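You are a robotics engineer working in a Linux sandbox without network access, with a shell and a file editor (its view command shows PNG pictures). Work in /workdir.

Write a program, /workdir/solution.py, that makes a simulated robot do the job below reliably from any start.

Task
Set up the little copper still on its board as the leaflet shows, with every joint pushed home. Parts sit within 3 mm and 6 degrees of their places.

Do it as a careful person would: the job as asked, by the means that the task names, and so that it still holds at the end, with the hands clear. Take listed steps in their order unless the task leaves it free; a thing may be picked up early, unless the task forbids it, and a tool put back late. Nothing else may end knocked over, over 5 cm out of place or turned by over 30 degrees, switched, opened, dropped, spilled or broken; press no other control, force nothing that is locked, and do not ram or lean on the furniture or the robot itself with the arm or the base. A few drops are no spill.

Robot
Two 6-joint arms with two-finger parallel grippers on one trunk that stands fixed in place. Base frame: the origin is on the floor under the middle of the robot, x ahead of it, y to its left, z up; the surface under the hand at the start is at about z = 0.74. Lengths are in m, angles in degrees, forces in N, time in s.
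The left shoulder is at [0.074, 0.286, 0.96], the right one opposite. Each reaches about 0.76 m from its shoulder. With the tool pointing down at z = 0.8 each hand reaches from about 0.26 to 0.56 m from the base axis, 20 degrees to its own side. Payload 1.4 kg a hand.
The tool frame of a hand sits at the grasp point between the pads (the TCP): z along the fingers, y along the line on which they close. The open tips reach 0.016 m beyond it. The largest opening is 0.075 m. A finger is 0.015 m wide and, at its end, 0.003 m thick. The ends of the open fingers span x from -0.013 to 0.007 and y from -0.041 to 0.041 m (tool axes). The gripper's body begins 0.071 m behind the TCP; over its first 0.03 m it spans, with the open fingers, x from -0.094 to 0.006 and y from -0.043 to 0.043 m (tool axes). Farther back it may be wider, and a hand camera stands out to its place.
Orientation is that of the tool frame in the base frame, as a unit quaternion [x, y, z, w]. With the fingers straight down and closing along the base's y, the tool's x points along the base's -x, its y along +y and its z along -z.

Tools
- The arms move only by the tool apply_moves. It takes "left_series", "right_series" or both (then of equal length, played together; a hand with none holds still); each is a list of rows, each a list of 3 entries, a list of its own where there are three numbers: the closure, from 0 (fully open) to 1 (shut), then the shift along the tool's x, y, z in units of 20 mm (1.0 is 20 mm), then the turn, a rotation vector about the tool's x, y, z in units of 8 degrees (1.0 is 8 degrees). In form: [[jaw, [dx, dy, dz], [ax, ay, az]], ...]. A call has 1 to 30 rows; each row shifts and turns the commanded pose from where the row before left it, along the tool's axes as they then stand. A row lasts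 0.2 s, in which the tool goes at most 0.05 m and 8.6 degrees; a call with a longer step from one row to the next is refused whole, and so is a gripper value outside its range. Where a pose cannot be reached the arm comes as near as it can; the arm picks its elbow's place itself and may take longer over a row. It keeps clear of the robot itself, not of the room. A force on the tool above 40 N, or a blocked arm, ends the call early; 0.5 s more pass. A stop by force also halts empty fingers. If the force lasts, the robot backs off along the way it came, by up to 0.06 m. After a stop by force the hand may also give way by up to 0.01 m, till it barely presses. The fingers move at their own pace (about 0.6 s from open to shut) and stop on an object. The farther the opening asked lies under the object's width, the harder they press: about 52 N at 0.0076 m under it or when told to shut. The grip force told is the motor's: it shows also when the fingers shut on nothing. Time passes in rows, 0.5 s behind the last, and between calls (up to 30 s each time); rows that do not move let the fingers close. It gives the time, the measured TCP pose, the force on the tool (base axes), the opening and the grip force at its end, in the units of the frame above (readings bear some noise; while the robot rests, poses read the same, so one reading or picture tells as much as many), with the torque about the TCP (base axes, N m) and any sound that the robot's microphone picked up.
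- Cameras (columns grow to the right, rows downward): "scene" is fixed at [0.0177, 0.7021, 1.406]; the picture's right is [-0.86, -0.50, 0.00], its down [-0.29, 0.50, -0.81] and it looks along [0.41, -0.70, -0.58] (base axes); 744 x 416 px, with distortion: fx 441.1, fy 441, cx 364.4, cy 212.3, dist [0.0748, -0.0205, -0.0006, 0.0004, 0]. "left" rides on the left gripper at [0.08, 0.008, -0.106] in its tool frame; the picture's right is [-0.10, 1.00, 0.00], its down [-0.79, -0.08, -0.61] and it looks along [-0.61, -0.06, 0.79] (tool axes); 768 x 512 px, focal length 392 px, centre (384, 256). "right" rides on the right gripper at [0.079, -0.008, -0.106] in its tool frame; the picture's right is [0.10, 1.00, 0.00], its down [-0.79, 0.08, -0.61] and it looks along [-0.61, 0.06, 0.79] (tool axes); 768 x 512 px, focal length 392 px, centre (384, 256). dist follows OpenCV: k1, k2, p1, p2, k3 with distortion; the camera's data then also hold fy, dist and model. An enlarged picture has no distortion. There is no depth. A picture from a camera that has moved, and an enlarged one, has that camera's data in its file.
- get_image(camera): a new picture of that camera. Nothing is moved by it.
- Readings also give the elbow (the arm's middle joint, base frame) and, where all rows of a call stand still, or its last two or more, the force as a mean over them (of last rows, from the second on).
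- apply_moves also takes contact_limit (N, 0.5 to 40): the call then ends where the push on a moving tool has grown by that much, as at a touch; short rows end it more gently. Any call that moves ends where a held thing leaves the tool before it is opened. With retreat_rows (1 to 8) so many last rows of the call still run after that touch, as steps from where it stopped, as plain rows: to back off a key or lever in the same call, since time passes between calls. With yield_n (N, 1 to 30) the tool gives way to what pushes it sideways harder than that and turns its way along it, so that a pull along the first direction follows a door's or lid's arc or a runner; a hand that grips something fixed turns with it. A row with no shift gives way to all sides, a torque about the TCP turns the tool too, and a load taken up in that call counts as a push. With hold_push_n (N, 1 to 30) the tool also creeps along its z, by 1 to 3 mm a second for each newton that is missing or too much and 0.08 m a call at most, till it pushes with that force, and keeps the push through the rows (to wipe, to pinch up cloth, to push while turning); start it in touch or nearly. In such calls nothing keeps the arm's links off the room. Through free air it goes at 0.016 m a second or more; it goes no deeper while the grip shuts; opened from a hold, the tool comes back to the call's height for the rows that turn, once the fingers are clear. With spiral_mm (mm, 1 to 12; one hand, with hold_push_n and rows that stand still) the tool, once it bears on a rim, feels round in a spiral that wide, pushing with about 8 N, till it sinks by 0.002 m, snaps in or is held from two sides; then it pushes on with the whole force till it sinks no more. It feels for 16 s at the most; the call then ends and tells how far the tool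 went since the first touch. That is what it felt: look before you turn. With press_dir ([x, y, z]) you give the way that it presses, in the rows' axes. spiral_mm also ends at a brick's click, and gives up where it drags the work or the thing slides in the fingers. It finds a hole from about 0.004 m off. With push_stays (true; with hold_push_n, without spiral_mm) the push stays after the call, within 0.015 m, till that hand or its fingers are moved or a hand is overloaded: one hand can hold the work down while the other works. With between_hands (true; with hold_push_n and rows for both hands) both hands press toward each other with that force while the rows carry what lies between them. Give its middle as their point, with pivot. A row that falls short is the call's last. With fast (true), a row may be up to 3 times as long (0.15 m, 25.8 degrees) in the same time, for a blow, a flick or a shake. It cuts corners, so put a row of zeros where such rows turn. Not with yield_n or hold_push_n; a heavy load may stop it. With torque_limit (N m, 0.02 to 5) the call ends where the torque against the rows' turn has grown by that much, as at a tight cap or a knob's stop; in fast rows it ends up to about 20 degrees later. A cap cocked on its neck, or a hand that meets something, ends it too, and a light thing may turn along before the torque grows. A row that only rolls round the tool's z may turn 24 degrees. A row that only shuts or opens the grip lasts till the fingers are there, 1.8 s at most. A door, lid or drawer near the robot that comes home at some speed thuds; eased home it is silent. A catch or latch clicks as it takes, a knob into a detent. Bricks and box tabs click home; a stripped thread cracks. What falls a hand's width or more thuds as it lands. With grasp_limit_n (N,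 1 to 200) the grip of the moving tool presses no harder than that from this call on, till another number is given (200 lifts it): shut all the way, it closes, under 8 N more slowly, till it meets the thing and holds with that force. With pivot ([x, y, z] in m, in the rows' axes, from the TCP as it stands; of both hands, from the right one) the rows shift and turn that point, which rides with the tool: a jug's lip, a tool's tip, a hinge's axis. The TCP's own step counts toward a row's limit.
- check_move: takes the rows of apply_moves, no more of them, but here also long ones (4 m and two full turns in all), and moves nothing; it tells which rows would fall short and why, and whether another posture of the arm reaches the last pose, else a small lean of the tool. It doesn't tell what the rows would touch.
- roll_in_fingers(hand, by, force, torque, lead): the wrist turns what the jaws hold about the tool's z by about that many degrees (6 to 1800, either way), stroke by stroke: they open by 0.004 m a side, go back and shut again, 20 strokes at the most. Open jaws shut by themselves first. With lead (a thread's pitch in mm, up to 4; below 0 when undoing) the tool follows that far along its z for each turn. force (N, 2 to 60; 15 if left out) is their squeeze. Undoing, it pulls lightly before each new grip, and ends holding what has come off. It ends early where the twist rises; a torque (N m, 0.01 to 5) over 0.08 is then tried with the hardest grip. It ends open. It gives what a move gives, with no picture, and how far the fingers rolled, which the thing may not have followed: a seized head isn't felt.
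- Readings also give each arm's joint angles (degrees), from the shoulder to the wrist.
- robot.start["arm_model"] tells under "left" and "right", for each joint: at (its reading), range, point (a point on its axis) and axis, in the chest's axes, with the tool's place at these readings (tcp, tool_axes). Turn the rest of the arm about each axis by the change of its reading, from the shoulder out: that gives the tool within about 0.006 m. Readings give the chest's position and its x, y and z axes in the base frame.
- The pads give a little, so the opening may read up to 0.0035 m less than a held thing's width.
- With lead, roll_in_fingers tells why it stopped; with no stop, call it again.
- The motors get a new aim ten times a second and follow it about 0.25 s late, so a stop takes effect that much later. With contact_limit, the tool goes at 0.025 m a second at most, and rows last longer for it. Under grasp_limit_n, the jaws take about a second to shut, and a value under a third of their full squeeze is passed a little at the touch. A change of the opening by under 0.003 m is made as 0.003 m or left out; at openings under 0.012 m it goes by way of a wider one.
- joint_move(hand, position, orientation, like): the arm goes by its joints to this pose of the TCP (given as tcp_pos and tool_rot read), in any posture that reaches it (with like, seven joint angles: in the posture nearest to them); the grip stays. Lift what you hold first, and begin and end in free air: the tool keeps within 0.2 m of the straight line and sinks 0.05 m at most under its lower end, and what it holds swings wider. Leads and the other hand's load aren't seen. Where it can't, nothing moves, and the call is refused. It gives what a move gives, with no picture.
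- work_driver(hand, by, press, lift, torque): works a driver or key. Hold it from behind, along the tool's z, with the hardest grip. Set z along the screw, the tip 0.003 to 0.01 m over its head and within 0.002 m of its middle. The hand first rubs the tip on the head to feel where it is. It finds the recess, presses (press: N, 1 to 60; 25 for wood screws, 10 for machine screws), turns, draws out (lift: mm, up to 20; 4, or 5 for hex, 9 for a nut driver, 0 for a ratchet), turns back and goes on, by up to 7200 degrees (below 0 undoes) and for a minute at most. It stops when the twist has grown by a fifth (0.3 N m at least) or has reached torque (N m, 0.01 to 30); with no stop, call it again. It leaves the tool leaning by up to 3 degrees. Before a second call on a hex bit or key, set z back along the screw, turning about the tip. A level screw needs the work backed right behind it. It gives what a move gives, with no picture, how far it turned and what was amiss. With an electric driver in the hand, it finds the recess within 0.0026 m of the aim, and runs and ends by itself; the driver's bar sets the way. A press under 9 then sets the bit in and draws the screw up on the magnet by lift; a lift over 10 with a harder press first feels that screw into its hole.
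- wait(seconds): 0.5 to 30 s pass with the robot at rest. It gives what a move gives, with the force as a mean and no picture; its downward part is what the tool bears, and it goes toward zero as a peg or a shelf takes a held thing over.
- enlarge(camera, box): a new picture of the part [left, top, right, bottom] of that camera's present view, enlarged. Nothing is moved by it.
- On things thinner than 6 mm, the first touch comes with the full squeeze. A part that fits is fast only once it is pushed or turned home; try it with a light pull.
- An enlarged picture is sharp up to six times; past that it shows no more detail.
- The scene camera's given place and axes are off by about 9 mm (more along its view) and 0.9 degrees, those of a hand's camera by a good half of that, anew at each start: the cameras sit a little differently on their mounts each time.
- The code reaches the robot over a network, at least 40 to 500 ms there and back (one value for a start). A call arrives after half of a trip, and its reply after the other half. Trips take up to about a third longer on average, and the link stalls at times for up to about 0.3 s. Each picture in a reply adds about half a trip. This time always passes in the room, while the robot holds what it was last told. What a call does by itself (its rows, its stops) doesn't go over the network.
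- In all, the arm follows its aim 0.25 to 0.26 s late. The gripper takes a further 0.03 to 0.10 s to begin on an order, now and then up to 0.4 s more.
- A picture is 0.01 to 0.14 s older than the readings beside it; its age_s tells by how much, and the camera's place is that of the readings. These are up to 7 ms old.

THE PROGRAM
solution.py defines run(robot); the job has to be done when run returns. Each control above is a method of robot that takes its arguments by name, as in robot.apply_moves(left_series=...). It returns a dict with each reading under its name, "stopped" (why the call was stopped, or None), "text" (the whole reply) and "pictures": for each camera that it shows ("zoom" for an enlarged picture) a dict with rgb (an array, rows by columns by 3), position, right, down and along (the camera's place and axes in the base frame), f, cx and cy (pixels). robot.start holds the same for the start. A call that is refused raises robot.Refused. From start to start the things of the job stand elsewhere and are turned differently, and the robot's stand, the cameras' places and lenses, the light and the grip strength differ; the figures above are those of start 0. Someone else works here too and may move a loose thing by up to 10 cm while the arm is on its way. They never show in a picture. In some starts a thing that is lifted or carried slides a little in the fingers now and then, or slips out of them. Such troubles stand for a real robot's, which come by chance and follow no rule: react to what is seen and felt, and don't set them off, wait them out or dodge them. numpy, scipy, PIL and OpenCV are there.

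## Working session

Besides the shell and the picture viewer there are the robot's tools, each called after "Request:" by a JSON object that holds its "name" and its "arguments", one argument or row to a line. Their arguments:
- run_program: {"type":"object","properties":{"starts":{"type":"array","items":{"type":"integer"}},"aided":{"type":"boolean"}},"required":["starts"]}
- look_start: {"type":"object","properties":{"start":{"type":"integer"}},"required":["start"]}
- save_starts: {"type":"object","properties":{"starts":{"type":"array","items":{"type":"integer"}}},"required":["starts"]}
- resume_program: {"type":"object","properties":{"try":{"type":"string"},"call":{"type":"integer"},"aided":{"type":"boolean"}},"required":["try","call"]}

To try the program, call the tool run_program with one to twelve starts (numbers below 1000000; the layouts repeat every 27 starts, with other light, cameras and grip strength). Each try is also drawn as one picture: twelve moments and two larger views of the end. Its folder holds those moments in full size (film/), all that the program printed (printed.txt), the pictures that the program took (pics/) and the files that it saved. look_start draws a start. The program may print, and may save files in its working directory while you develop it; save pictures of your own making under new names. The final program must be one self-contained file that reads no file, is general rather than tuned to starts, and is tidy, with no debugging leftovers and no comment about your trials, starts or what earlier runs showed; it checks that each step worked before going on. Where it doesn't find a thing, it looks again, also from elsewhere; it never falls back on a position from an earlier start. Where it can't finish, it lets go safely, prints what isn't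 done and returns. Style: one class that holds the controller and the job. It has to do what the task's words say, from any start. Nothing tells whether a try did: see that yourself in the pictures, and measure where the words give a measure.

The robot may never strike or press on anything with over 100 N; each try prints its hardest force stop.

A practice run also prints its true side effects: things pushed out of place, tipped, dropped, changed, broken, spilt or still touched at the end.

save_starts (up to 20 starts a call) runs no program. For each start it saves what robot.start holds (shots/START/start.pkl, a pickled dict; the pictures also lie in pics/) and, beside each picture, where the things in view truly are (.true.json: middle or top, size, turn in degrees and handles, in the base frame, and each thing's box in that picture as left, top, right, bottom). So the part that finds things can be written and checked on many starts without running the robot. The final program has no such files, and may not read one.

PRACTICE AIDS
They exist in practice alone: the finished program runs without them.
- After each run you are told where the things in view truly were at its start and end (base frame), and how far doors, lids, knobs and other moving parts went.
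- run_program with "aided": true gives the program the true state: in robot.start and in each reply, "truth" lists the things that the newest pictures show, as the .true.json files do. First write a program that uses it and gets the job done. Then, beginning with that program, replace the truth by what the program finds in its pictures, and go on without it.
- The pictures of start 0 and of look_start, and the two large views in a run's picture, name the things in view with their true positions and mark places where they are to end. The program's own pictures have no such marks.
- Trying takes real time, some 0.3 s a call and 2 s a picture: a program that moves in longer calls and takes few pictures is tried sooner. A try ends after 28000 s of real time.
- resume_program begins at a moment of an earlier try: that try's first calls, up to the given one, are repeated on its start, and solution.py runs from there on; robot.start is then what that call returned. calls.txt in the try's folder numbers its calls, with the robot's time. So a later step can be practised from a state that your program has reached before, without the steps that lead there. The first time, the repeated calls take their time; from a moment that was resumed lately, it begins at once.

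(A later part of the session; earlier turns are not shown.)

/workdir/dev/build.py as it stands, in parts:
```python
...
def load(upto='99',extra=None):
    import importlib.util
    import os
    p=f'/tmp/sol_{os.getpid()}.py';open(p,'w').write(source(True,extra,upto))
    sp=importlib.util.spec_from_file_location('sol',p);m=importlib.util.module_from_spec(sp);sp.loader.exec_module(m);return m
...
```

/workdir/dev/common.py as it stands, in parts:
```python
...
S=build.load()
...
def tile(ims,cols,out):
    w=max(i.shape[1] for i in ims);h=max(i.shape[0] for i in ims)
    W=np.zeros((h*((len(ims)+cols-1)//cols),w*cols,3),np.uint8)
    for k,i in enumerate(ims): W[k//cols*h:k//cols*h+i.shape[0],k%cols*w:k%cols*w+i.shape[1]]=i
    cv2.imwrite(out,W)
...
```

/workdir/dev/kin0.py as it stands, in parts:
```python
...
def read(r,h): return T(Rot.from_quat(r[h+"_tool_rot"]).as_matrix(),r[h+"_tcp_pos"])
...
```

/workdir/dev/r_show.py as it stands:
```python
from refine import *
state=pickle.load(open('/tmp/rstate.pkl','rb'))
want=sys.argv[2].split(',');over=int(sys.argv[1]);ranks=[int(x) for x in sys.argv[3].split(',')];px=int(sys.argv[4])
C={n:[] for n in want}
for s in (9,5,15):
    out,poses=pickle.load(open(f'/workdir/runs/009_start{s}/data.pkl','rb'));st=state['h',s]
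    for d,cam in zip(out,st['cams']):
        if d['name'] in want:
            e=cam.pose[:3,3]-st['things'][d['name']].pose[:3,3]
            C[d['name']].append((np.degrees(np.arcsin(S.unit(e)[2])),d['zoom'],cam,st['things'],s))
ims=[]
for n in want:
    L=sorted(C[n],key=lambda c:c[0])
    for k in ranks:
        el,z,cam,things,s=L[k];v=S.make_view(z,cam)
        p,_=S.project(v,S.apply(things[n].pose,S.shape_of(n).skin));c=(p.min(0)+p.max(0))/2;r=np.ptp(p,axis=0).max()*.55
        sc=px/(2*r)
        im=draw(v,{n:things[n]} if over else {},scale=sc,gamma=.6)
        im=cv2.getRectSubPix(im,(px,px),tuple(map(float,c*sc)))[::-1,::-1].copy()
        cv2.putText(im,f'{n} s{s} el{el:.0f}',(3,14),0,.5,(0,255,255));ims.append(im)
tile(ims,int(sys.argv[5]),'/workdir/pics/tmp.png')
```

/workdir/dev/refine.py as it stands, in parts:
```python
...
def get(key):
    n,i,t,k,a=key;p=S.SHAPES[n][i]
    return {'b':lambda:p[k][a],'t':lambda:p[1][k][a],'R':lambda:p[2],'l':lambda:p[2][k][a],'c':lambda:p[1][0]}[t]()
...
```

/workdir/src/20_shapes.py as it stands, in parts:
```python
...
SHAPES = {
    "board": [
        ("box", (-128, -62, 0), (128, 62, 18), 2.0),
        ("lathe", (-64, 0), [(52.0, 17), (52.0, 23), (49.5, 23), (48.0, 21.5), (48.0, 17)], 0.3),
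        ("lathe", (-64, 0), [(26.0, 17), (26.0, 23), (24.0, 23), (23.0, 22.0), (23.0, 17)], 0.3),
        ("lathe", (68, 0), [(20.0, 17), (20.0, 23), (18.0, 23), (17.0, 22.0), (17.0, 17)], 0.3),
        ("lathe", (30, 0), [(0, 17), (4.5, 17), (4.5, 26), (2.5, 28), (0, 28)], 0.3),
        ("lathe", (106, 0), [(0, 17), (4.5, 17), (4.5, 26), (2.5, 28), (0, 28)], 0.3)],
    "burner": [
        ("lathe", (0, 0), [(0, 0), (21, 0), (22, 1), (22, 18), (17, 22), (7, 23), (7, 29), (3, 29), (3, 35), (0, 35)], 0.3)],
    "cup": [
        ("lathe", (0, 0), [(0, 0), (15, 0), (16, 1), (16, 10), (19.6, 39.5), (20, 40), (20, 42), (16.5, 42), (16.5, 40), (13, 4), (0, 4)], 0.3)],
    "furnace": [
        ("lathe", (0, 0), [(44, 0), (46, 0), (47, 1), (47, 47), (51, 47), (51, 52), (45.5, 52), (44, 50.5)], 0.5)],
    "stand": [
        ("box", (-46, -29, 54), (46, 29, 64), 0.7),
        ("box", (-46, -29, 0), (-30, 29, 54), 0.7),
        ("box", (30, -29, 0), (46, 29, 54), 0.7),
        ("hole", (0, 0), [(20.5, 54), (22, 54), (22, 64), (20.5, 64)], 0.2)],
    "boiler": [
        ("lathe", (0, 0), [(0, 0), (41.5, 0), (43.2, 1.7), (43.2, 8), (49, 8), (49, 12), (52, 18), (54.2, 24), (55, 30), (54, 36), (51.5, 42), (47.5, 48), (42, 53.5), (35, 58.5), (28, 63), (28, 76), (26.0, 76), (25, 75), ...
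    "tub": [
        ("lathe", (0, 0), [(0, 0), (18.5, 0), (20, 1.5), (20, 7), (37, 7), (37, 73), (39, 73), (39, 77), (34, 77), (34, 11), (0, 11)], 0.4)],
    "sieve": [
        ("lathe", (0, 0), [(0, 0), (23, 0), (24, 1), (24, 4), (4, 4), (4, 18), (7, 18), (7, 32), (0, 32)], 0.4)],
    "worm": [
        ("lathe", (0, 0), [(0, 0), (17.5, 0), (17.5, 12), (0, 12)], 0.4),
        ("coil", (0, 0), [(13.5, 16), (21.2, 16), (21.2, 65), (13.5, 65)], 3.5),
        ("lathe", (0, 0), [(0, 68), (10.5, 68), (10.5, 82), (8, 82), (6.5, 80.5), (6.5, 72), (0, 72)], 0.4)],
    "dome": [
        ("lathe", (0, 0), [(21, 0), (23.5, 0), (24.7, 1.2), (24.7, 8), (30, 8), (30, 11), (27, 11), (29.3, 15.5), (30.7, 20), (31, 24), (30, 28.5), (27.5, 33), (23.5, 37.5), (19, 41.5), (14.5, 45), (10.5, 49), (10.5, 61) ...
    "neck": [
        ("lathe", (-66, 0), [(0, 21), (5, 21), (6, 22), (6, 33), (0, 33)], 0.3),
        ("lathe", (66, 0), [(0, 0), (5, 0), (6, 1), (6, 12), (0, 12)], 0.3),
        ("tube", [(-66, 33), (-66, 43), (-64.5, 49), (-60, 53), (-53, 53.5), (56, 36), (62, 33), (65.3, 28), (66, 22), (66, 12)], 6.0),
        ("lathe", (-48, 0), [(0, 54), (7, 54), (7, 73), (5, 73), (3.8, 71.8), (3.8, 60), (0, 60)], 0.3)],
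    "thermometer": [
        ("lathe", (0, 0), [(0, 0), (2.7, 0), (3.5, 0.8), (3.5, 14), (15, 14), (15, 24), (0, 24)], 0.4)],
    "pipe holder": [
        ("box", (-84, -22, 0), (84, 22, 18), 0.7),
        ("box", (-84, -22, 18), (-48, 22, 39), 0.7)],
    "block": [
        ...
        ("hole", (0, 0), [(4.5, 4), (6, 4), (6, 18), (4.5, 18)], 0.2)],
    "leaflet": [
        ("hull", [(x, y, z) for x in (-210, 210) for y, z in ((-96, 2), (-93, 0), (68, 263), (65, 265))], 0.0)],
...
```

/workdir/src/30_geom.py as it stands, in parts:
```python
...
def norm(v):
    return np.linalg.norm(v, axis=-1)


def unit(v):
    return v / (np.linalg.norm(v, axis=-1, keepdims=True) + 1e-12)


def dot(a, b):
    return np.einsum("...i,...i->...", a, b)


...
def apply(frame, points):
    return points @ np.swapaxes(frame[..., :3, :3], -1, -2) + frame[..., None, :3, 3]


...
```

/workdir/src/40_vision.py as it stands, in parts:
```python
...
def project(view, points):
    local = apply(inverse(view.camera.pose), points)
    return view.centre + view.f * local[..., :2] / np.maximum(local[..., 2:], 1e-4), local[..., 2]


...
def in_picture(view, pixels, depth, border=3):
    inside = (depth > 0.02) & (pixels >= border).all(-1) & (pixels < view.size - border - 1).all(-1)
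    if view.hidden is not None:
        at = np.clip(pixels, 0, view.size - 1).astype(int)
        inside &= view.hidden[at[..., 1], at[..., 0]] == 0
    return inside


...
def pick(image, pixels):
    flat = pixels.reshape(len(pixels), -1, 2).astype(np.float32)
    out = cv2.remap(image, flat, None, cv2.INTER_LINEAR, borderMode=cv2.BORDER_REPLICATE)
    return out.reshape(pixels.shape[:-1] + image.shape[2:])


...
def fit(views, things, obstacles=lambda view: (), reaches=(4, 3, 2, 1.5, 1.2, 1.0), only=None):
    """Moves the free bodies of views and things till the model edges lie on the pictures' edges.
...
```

View /workdir/pics/tmp.png

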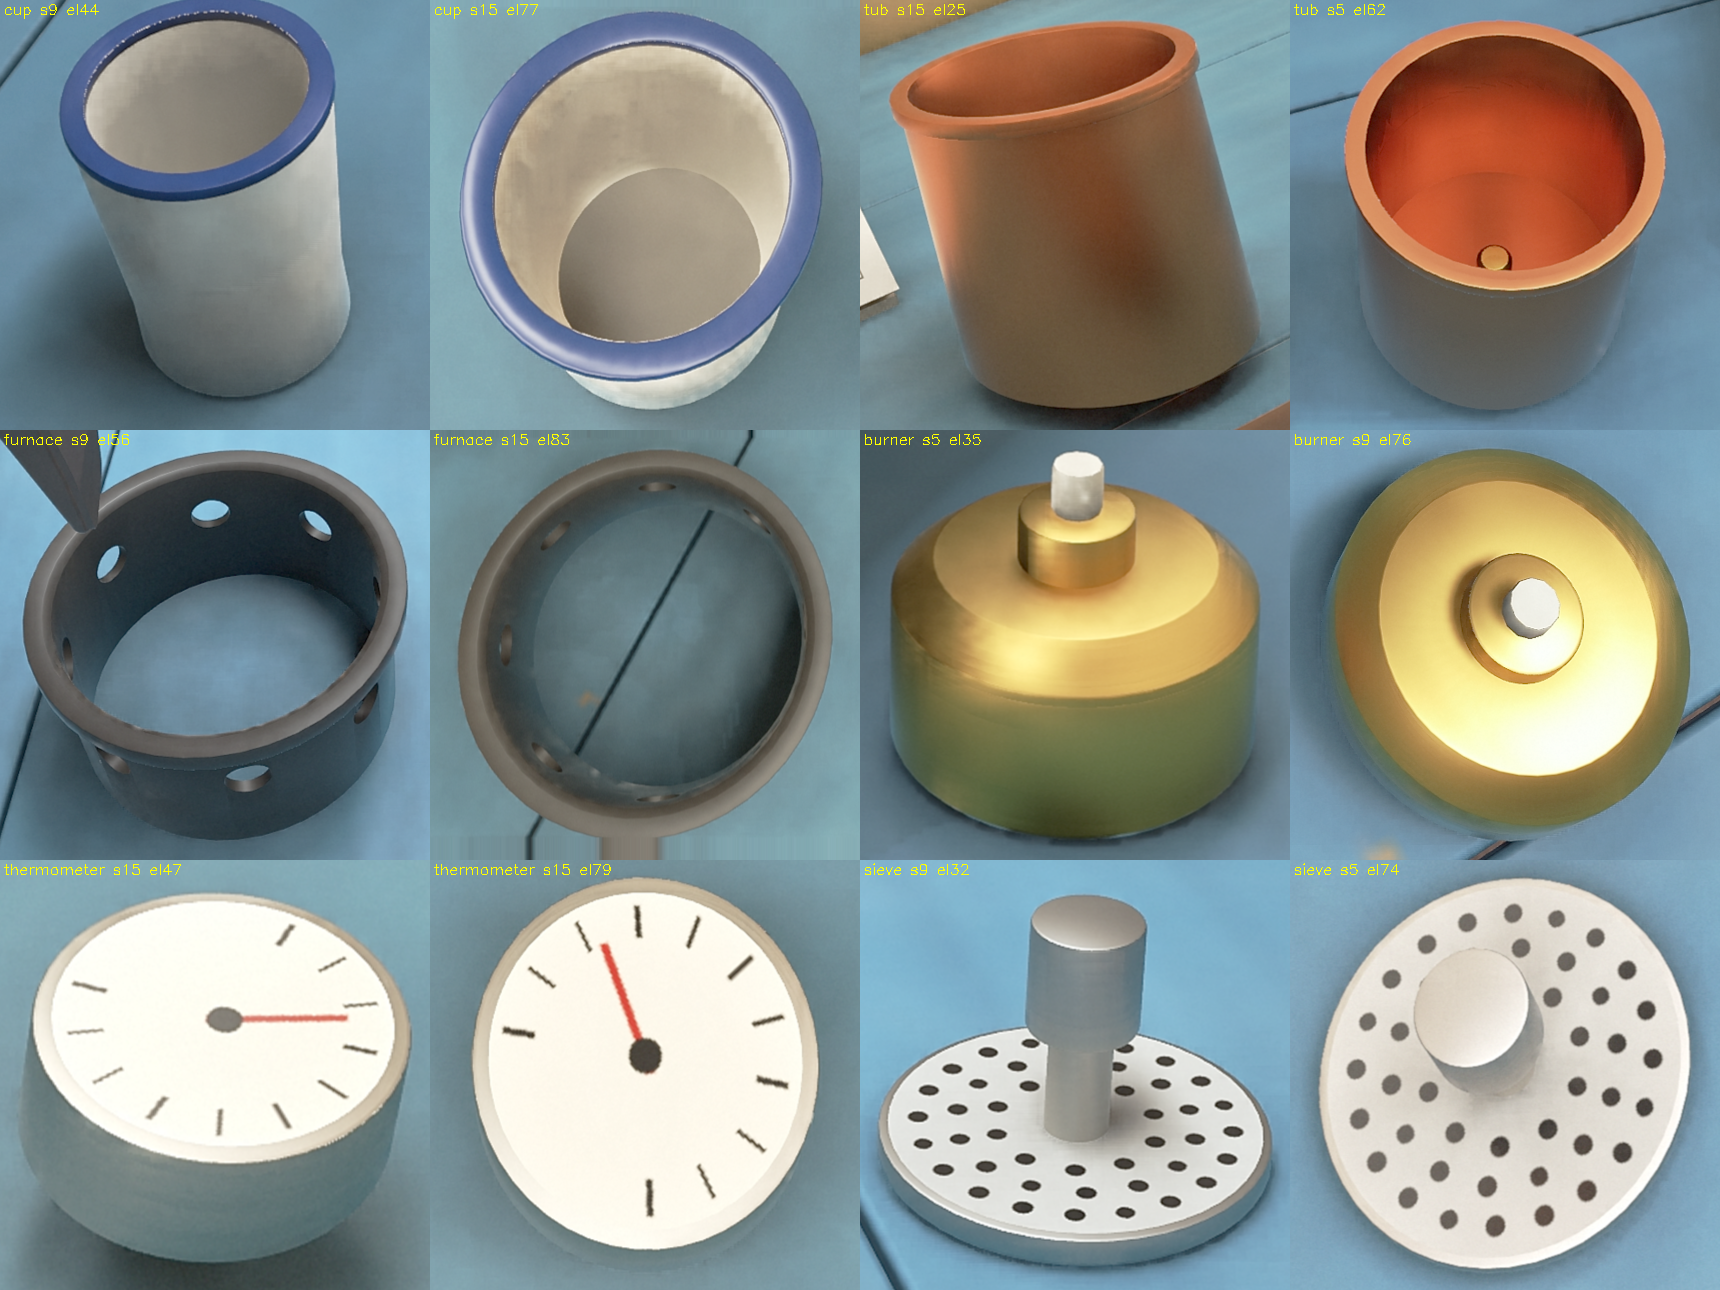

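```bash
cd /workdir && python3 dev/r_show.py 0 board,neck,boiler,dome,worm,stand 0,-1 430 4
```

```text
(no output)
```

View /workdir/pics/tmp.png

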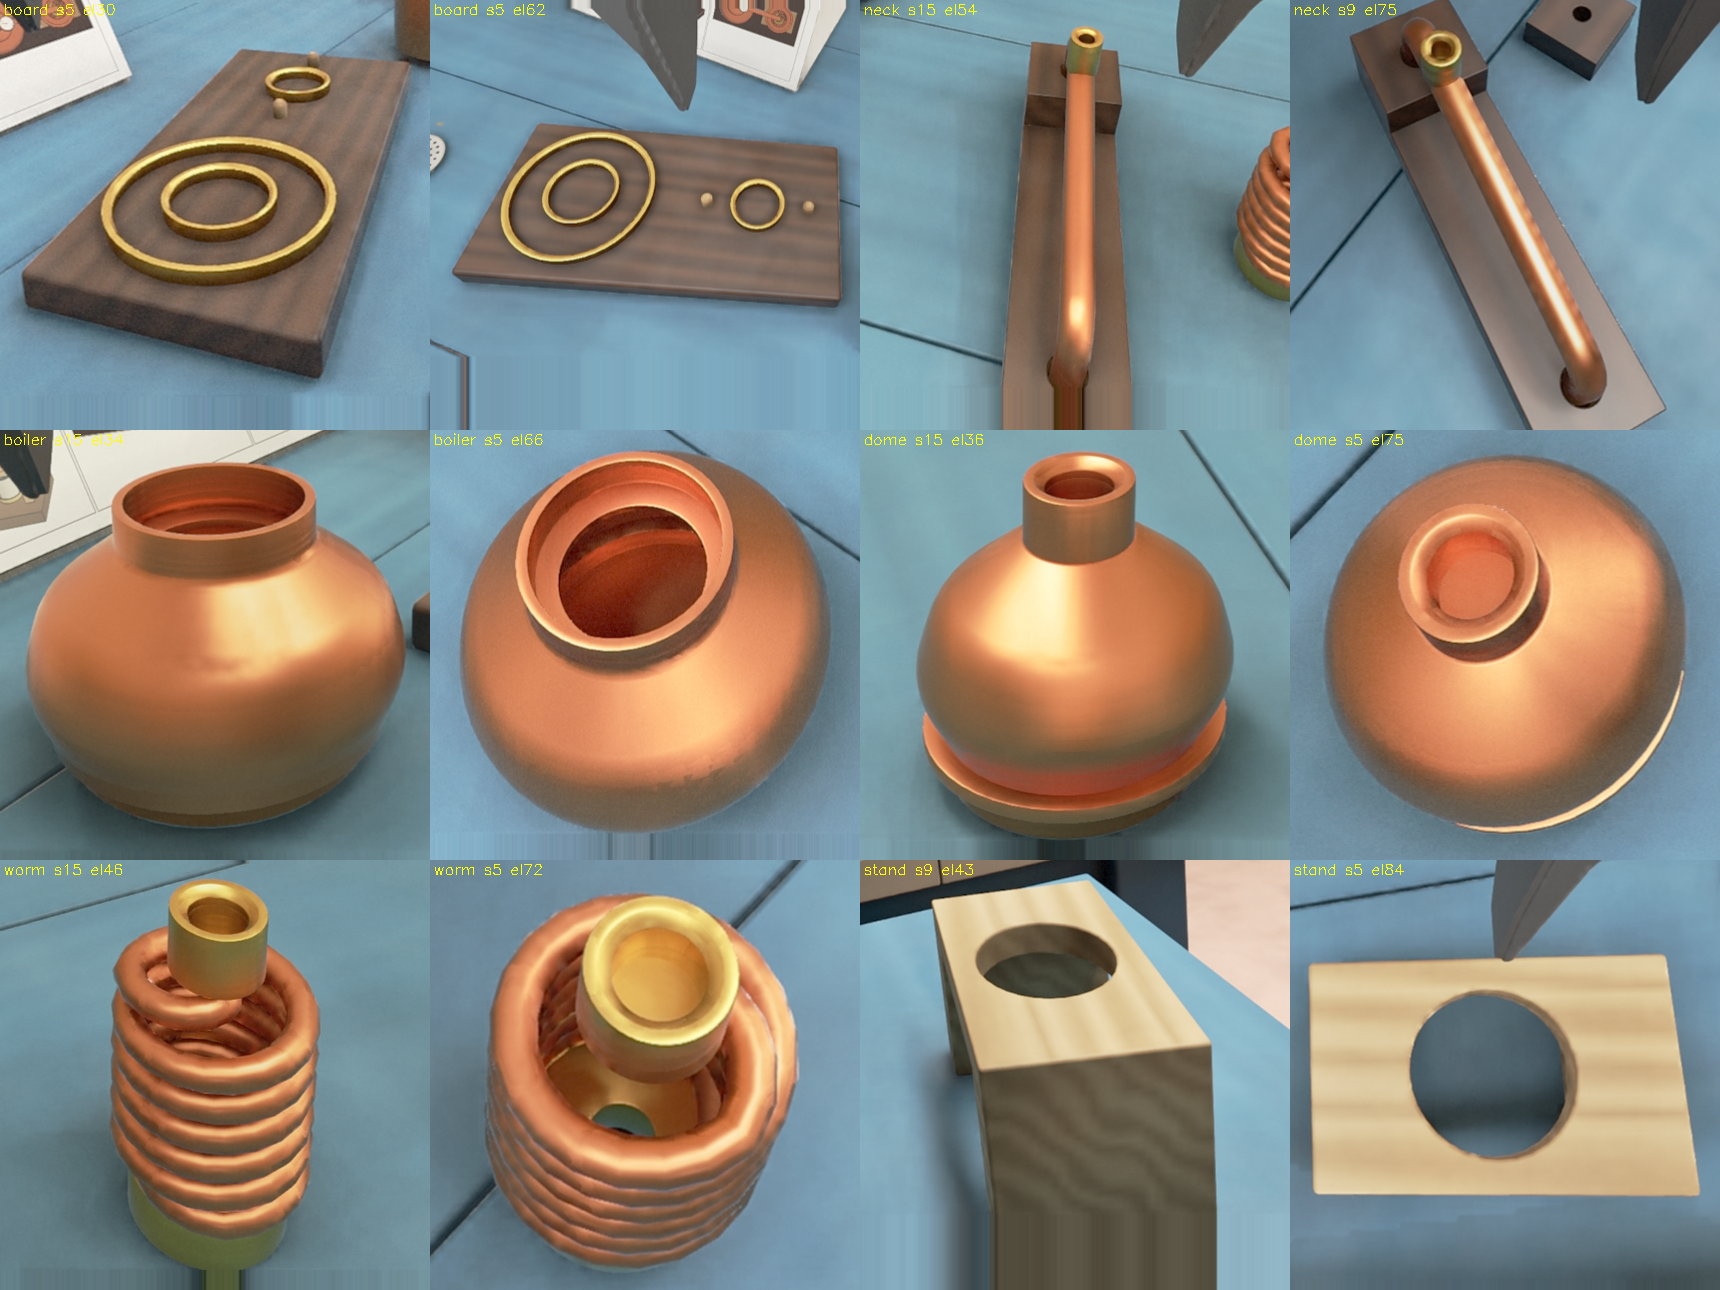

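```bash
cd /workdir && cat > dev/hough.py <<'EOF'
from refine import *
state=pickle.load(open('/tmp/rstate.pkl','rb'))
jobs=[j.split(':') for j in sys.argv[1:]]  # name:cx:rmax:z0:z1
acc={}
for fn,s in [(hand_set,9),(hand_set,5),(hand_set,15),(scene_set,0),(scene_set,5),(scene_set,11),(scene_set,16)]:
    views,things=fn(s,state)
    for v in views:
        if v.f<700: continue
        G=None
        for j,(n,cx,rm,z0,z1) in enumerate(jobs):
            if n not in things: continue
            cx,rm,z0,z1=map(float,(cx,rm,z0,z1));M=things[n].pose
            p,d=S.project(v,S.apply(M,np.array([[cx,0,(z0+z1)/2]])*1e-3))
            if not S.in_picture(v,p,d,30)[0] or v.f/d[0]<2200: continue
            if G is None:
                im=255*(v.image/255)**.6
                gx,gy=(cv2.Sobel(im,cv2.CV_32F,*o)/4 for o in((1,0),(0,1)));xx,yy,xy=S.dot(gx,gx),S.dot(gy,gy),S.dot(gx,gy)
                sc=np.sqrt((xx+yy+100)*(xx+yy+900));G=np.dstack([(xx-yy)/sc,2*xy/sc]).astype(np.float32)
            step=max(rm,z1-z0)/200;r,z=np.meshgrid(np.arange(0,rm,step),np.arange(z1,z0,-step));A=np.zeros(r.shape);B=np.zeros(r.shape)
            for ph in np.arange(0,6.28,.07):
                P=np.stack([cx+r*np.cos(ph),r*np.sin(ph),z],-1).reshape(-1,3)*1e-3
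                a,_=S.project(v,S.apply(M,P));b,_=S.project(v,S.apply(M,P+[-1e-4*np.sin(ph),1e-4*np.cos(ph),0]));t=S.unit(b-a).reshape(r.shape+(2,))
                g=S.pick(G,a.reshape(r.shape+(2,)));q=-(g[...,0]*(t[...,0]**2-t[...,1]**2)+g[...,1]*2*t[...,0]*t[...,1]);m=S.norm(g)
                A+=np.clip(q-.93*m,0,None)
            acc[j]=acc.get(j,0)+A
ims=[]
for j,(n,cx,rm,z0,z1) in enumerate(jobs):
    cx,rm,z0,z1=map(float,(cx,rm,z0,z1));step=max(rm,z1-z0)/200;k=3
    A=acc[j];A=np.clip((A-np.percentile(A,20))/(np.percentile(A,99.9)-np.percentile(A,20)),0,1)**.8
    im=cv2.cvtColor(cv2.resize(np.uint8(255*A),None,fx=k,fy=k,interpolation=cv2.INTER_CUBIC),cv2.COLOR_GRAY2BGR)
    P=lambda r,z:(int((r/step+.5)*k),int(((z1-z)/step+.5)*k))
    g=5 if step>.2 else 2
    for r in range(0,int(rm)+1,g):
        for z in range(int(z0)//g*g,int(z1)+1,g): cv2.circle(im,P(r,z),1,(0,160,0),-1)
        if r%10==0: cv2.putText(im,str(r),(P(r,0)[0]-6,im.shape[0]-3),0,.4,(0,255,0))
    for z in range(int(z0)//10*10,int(z1)+1,10): cv2.putText(im,str(z),(2,P(0,z)[1]+4),0,.4,(0,255,0))
    for p in S.SHAPES[n]:
        if p[0] in('lathe','hole') and abs(p[1][0]-cx)<5: cv2.polylines(im,[np.array([P(*c) for c in p[2]])],True,(0,0,255),1,cv2.LINE_AA)
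    cv2.putText(im,n,(30,12),0,.5,(0,255,255));ims.append(im)
rows=[];cur=[]
for im in ims:
    im=cv2.copyMakeBorder(im,0,606-im.shape[0],0,4,cv2.BORDER_CONSTANT,value=(80,0,0))
    if sum(i.shape[1] for i in cur)+im.shape[1]>1750: rows.append(np.hstack(cur));cur=[]
    cur.append(im)
rows.append(np.hstack(cur));tile(rows,1,'/workdir/pics/tmp.png')
EOF
time python3 dev/hough.py boiler:0:58:-2:80 dome:0:35:-2:64 cup:0:23:-2:45 tub:0:42:-2:80 furnace:0:54:-2:56 burner:0:25:-2:38 sieve:0:27:-2:35 thermometer:0:18:-2:27
```

```text
real	0m28.920s
user	0m28.054s
sys	0m1.056s
```

View /workdir/pics/tmp.png

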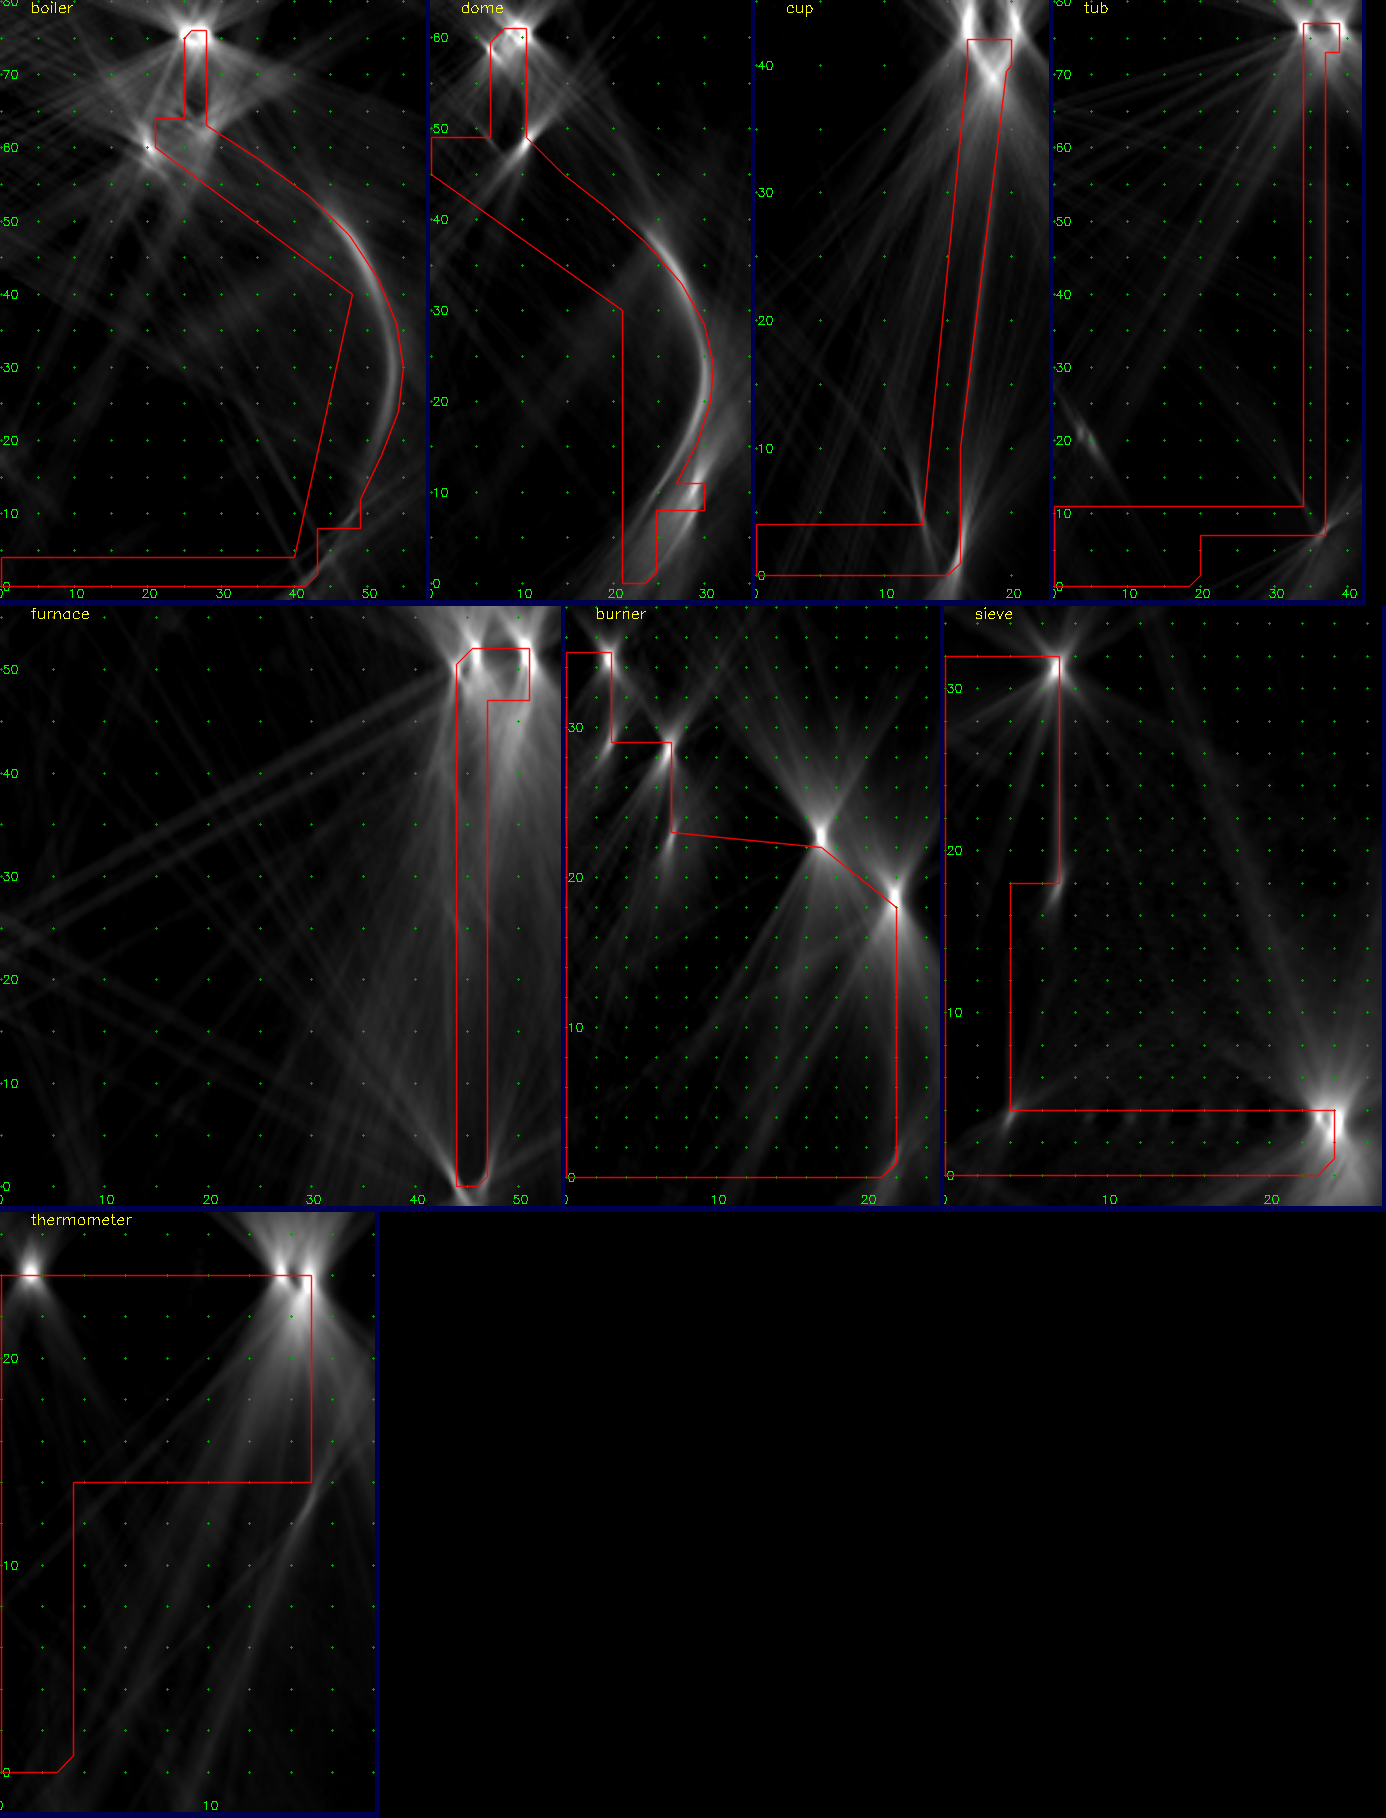

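```bash
cd /workdir && python3 - <<'EOF'
p='/workdir/src/20_shapes.py';s=open(p).read()
a=s.index('    "board": [');b=s.index('    "leaflet": [')
new='''    "board": [
        ("box", (-128, -62, 0), (128, 62, 18), 2.0),
        ("lathe", (-66, 0), [(52, 17), (52, 24), (49, 24), (48, 23), (48, 17)], 0.3),
        ("lathe", (-66, 0), [(26, 17), (26, 23), (24, 23), (23, 22), (23, 17)], 0.3),
        ("lathe", (66, 0), [(20, 17), (20, 23), (18, 23), (17, 22), (17, 17)], 0.3),
        ("lathe", (28, 0), [(0, 17), (4, 17), (4, 26), (2.5, 28), (0, 28)], 0.3),
        ("lathe", (104, 0), [(0, 17), (4, 17), (4, 26), (2.5, 28), (0, 28)], 0.3)],
    "burner": [
        ("lathe", (0, 0), [(0, 0), (21, 0), (22, 1), (22, 19), (17, 23), (7, 23), (7, 29), (3, 29), (3, 35), (0, 35)], 0.3)],
    "cup": [
        ("lathe", (0, 0), [(0, 0), (15.2, 0), (16, 0.8), (16, 8), (19.6, 40), (20.4, 40), (20.4, 42.6), (16.6, 42.6), (16.6, 40), (13, 4), (0, 4)], 0.4)],
    "furnace": [
        ("lathe", (0, 0), [(44, 0), (46, 0), (47, 1), (47, 47), (51, 47), (51, 52), (45.8, 52), (44, 50.2)], 0.5)],
    "stand": [
        ("box", (-46, -29, 52), (46, 29, 64), 0.7),
        ("box", (-46, -29, 0), (-30, 29, 52), 0.7),
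        ("box", (30, -29, 0), (46, 29, 52), 0.7),
        ("hole", (0, 0), [(20.7, 52), (22, 52), (22, 64), (20.7, 64)], 0.2)],
    "boiler": [
        ("lathe", (0, 0), [(0, 0), (41.5, 0), (43.2, 1.7), (43.2, 8), (49, 8), (49, 11), (51, 17), (52.6, 24), (53.3, 30), (52.4, 36.5), (50.1, 43.3), (47, 48.6), (42, 53.6), (35, 58.5), (28, 63), (28, 76), (26, 76), (25, 75), (25, 61), (20, 61), (20, 58), (48, 40), (40, 4), (0, 4)], 0.4)],
    "tub": [
        ("lathe", (0, 0), [(0, 0), (18.5, 0), (20, 1.5), (20, 7), (37, 7), (37, 73), (39, 73), (39, 77), (34, 77), (34, 11), (5, 11), (5, 20), (3.3, 21.7), (0, 21.7)], 0.4)],
    "sieve": [
        ("lathe", (0, 0), [(0, 0), (23, 0), (24.2, 1), (24.2, 3.2), (23.3, 4), (4, 4), (4, 18), (7, 18), (7, 32), (0, 32)], 0.3)],
    "worm": [
        ("lathe", (0, 0), [(5.5, 0), (17.8, 0), (17.8, 12), (5.5, 12)], 0.4),
        ("coil", (0, 0), [(14.5, 16), (22, 16), (22, 63), (14.5, 63)], 3.5),
        ("lathe", (0, 0), [(0, 67), (10.5, 67), (10.5, 82), (8.4, 82), (6.5, 80.1), (6.5, 70), (0, 70)], 0.4)],
    "dome": [
        ("lathe", (0, 0), [(21, 0), (23.4, 0), (24.6, 1.2), (24.6, 8), (29, 8), (29, 11), (25.5, 11), (28, 15), (29.6, 19.5), (30, 23.5), (29.3, 28.5), (27.5, 33), (24.5, 37.8), (19.6, 42), (10.5, 49), (10.5, 61), (8.4, 61), (6.5, 59.1), (6.5, 49), (0, 49), (0, 45), (21, 30)], 0.4)],
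    "neck": [
        ("lathe", (-66, 0), [(0, 21), (5, 21), (6, 22), (6, 33), (0, 33)], 0.3),
        ("lathe", (66, 0), [(0, 0), (5, 0), (6, 1), (6, 12), (0, 12)], 0.3),
        ("tube", [(-66, 33), (-66, 43), (-64.5, 49.3), (-60.2, 53.9), (-53.2, 54), (56, 37.3), (62, 33.4), (65.3, 28), (66, 22), (66, 12)], 6.0),
        ("lathe", (-43.5, 0), [(0, 53), (7, 53), (7, 73), (5, 73), (3.6, 71.6), (3.6, 60), (0, 60)], 0.3)],
    "thermometer": [
        ("lathe", (0, 0), [(0, 0), (2.5, 0), (3.3, 0.8), (3.3, 13), (15, 13), (15, 24), (0, 24)], 0.5)],
    "pipe holder": [
        ("box", (-84, -22, 0), (84, 22, 18), 0.7),
        ("box", (-84, -22, 18), (-46, 22, 39), 0.7)],
    "block": [
        ("box", (-18, -18, 0), (18, 18, 18), 0.7),
        ("hole", (0, 0), [(4, 4), (5.5, 4), (5.5, 18), (4, 18)], 0.2)],
'''
open(p,'w').write(s[:a]+new+s[b:])
EOF
cat > dev/r2.py <<'EOF'
from refine import *
state=pickle.load(open('/tmp/rstate.pkl','rb'))
for fn,s in [(hand_set,9),(hand_set,5),(hand_set,15),(scene_set,0),(scene_set,5),(scene_set,11),(scene_set,16)]:
    views,things=fn(s,state)
    for b in things.values(): b.pose=b.mean.copy()
    r=S.fit(views,things,reaches=(5,4,3,3,2,2));del views
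    print(s,{n:round(float(np.median([v[1] for k,v in r.support.items() if k[1]==n] or [0])),2) for n in things})
pickle.dump(state,open('/tmp/rstate.pkl','wb'))
EOF
python3 dev/r2.py; python3 dev/hough.py board:-66:56:10:30 board:66:24:10:30 board:28:10:10:32 board:104:10:10:32 worm:0:25:-2:85 neck:-43.5:10:48:76 neck:66:10:0:30 stand:0:26:46:68
```

```text
9 {'board': 0.73, 'burner': 0.81, 'furnace': 0.8, 'boiler': 0.63, 'sieve': 0.69, 'dome': 0.76, 'cup': 0.53, 'stand': 0.89, 'tub': 0.72, 'worm': 0.73, 'neck': 0.72, 'thermometer': 0.63, 'pipe holder': 0.95, 'block': 0.91}
5 {'board': 0.7, 'burner': 0.77, 'furnace': 0.77, 'boiler': 0.63, 'sieve': 0.64, 'dome': 0.72, 'cup': 0.68, 'stand': 0.92, 'tub': 0.71, 'worm': 0.67, 'neck': 0.72, 'thermometer': 0.7, 'block': 0.83, 'pipe holder': 0.93}
15 {'board': 0.73, 'burner': 0.78, 'furnace': 0.8, 'boiler': 0.61, 'sieve': 0.7, 'dome': 0.72, 'cup': 0.61, 'stand': 0.93, 'tub': 0.74, 'worm': 0.74, 'neck': 0.68, 'thermometer': 0.61, 'pipe holder': 0.94, 'block': 0.93}
0 {'board': 0.5, 'burner': 0.18, 'furnace': 0.81, 'boiler': 0.6, 'sieve': 0.03, 'dome': 0.69, 'cup': 0.07, 'stand': 0.62, 'tub': 0.24, 'worm': 0.02, 'neck': 0.38, 'thermometer': 0.03, 'pipe holder': 0.78, 'block': 0.04}
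5 {'board': 0.72, 'burner': 0.76, 'furnace': 0.81, 'boiler': 0.88, 'sieve': 0.74, 'dome': 0.8, 'cup': 0.76, 'stand': 0.9, 'tub': 0.76, 'worm': 0.73, 'neck': 0.58, 'thermometer': 0.65, 'block': 0.98, 'pipe holder': 0.99}
11 {'board': 0.31, 'burner': 0.75, 'furnace': 0.78, 'boiler': 0.57, 'sieve': 0.7, 'dome': 0.72, 'cup': 0.48, 'stand': 0.05, 'tub': 0.74, 'worm': 0.82, 'neck': 0.81, 'thermometer': 0.06, 'pipe holder': 0.99, 'block': 0.89, 'leaflet': 0.9}
16 {'board': 0.65, 'burner': 0.93, 'furnace': 0.77, 'boiler': 0.7, 'sieve': 0.65, 'dome': 0.73, 'cup': 0.78, 'stand': 0.92, 'tub': 0.85, 'worm': 0.72, 'neck': 0.72, 'thermometer': 0.53, 'block': 0.94, 'pipe holder': 0.98}
```

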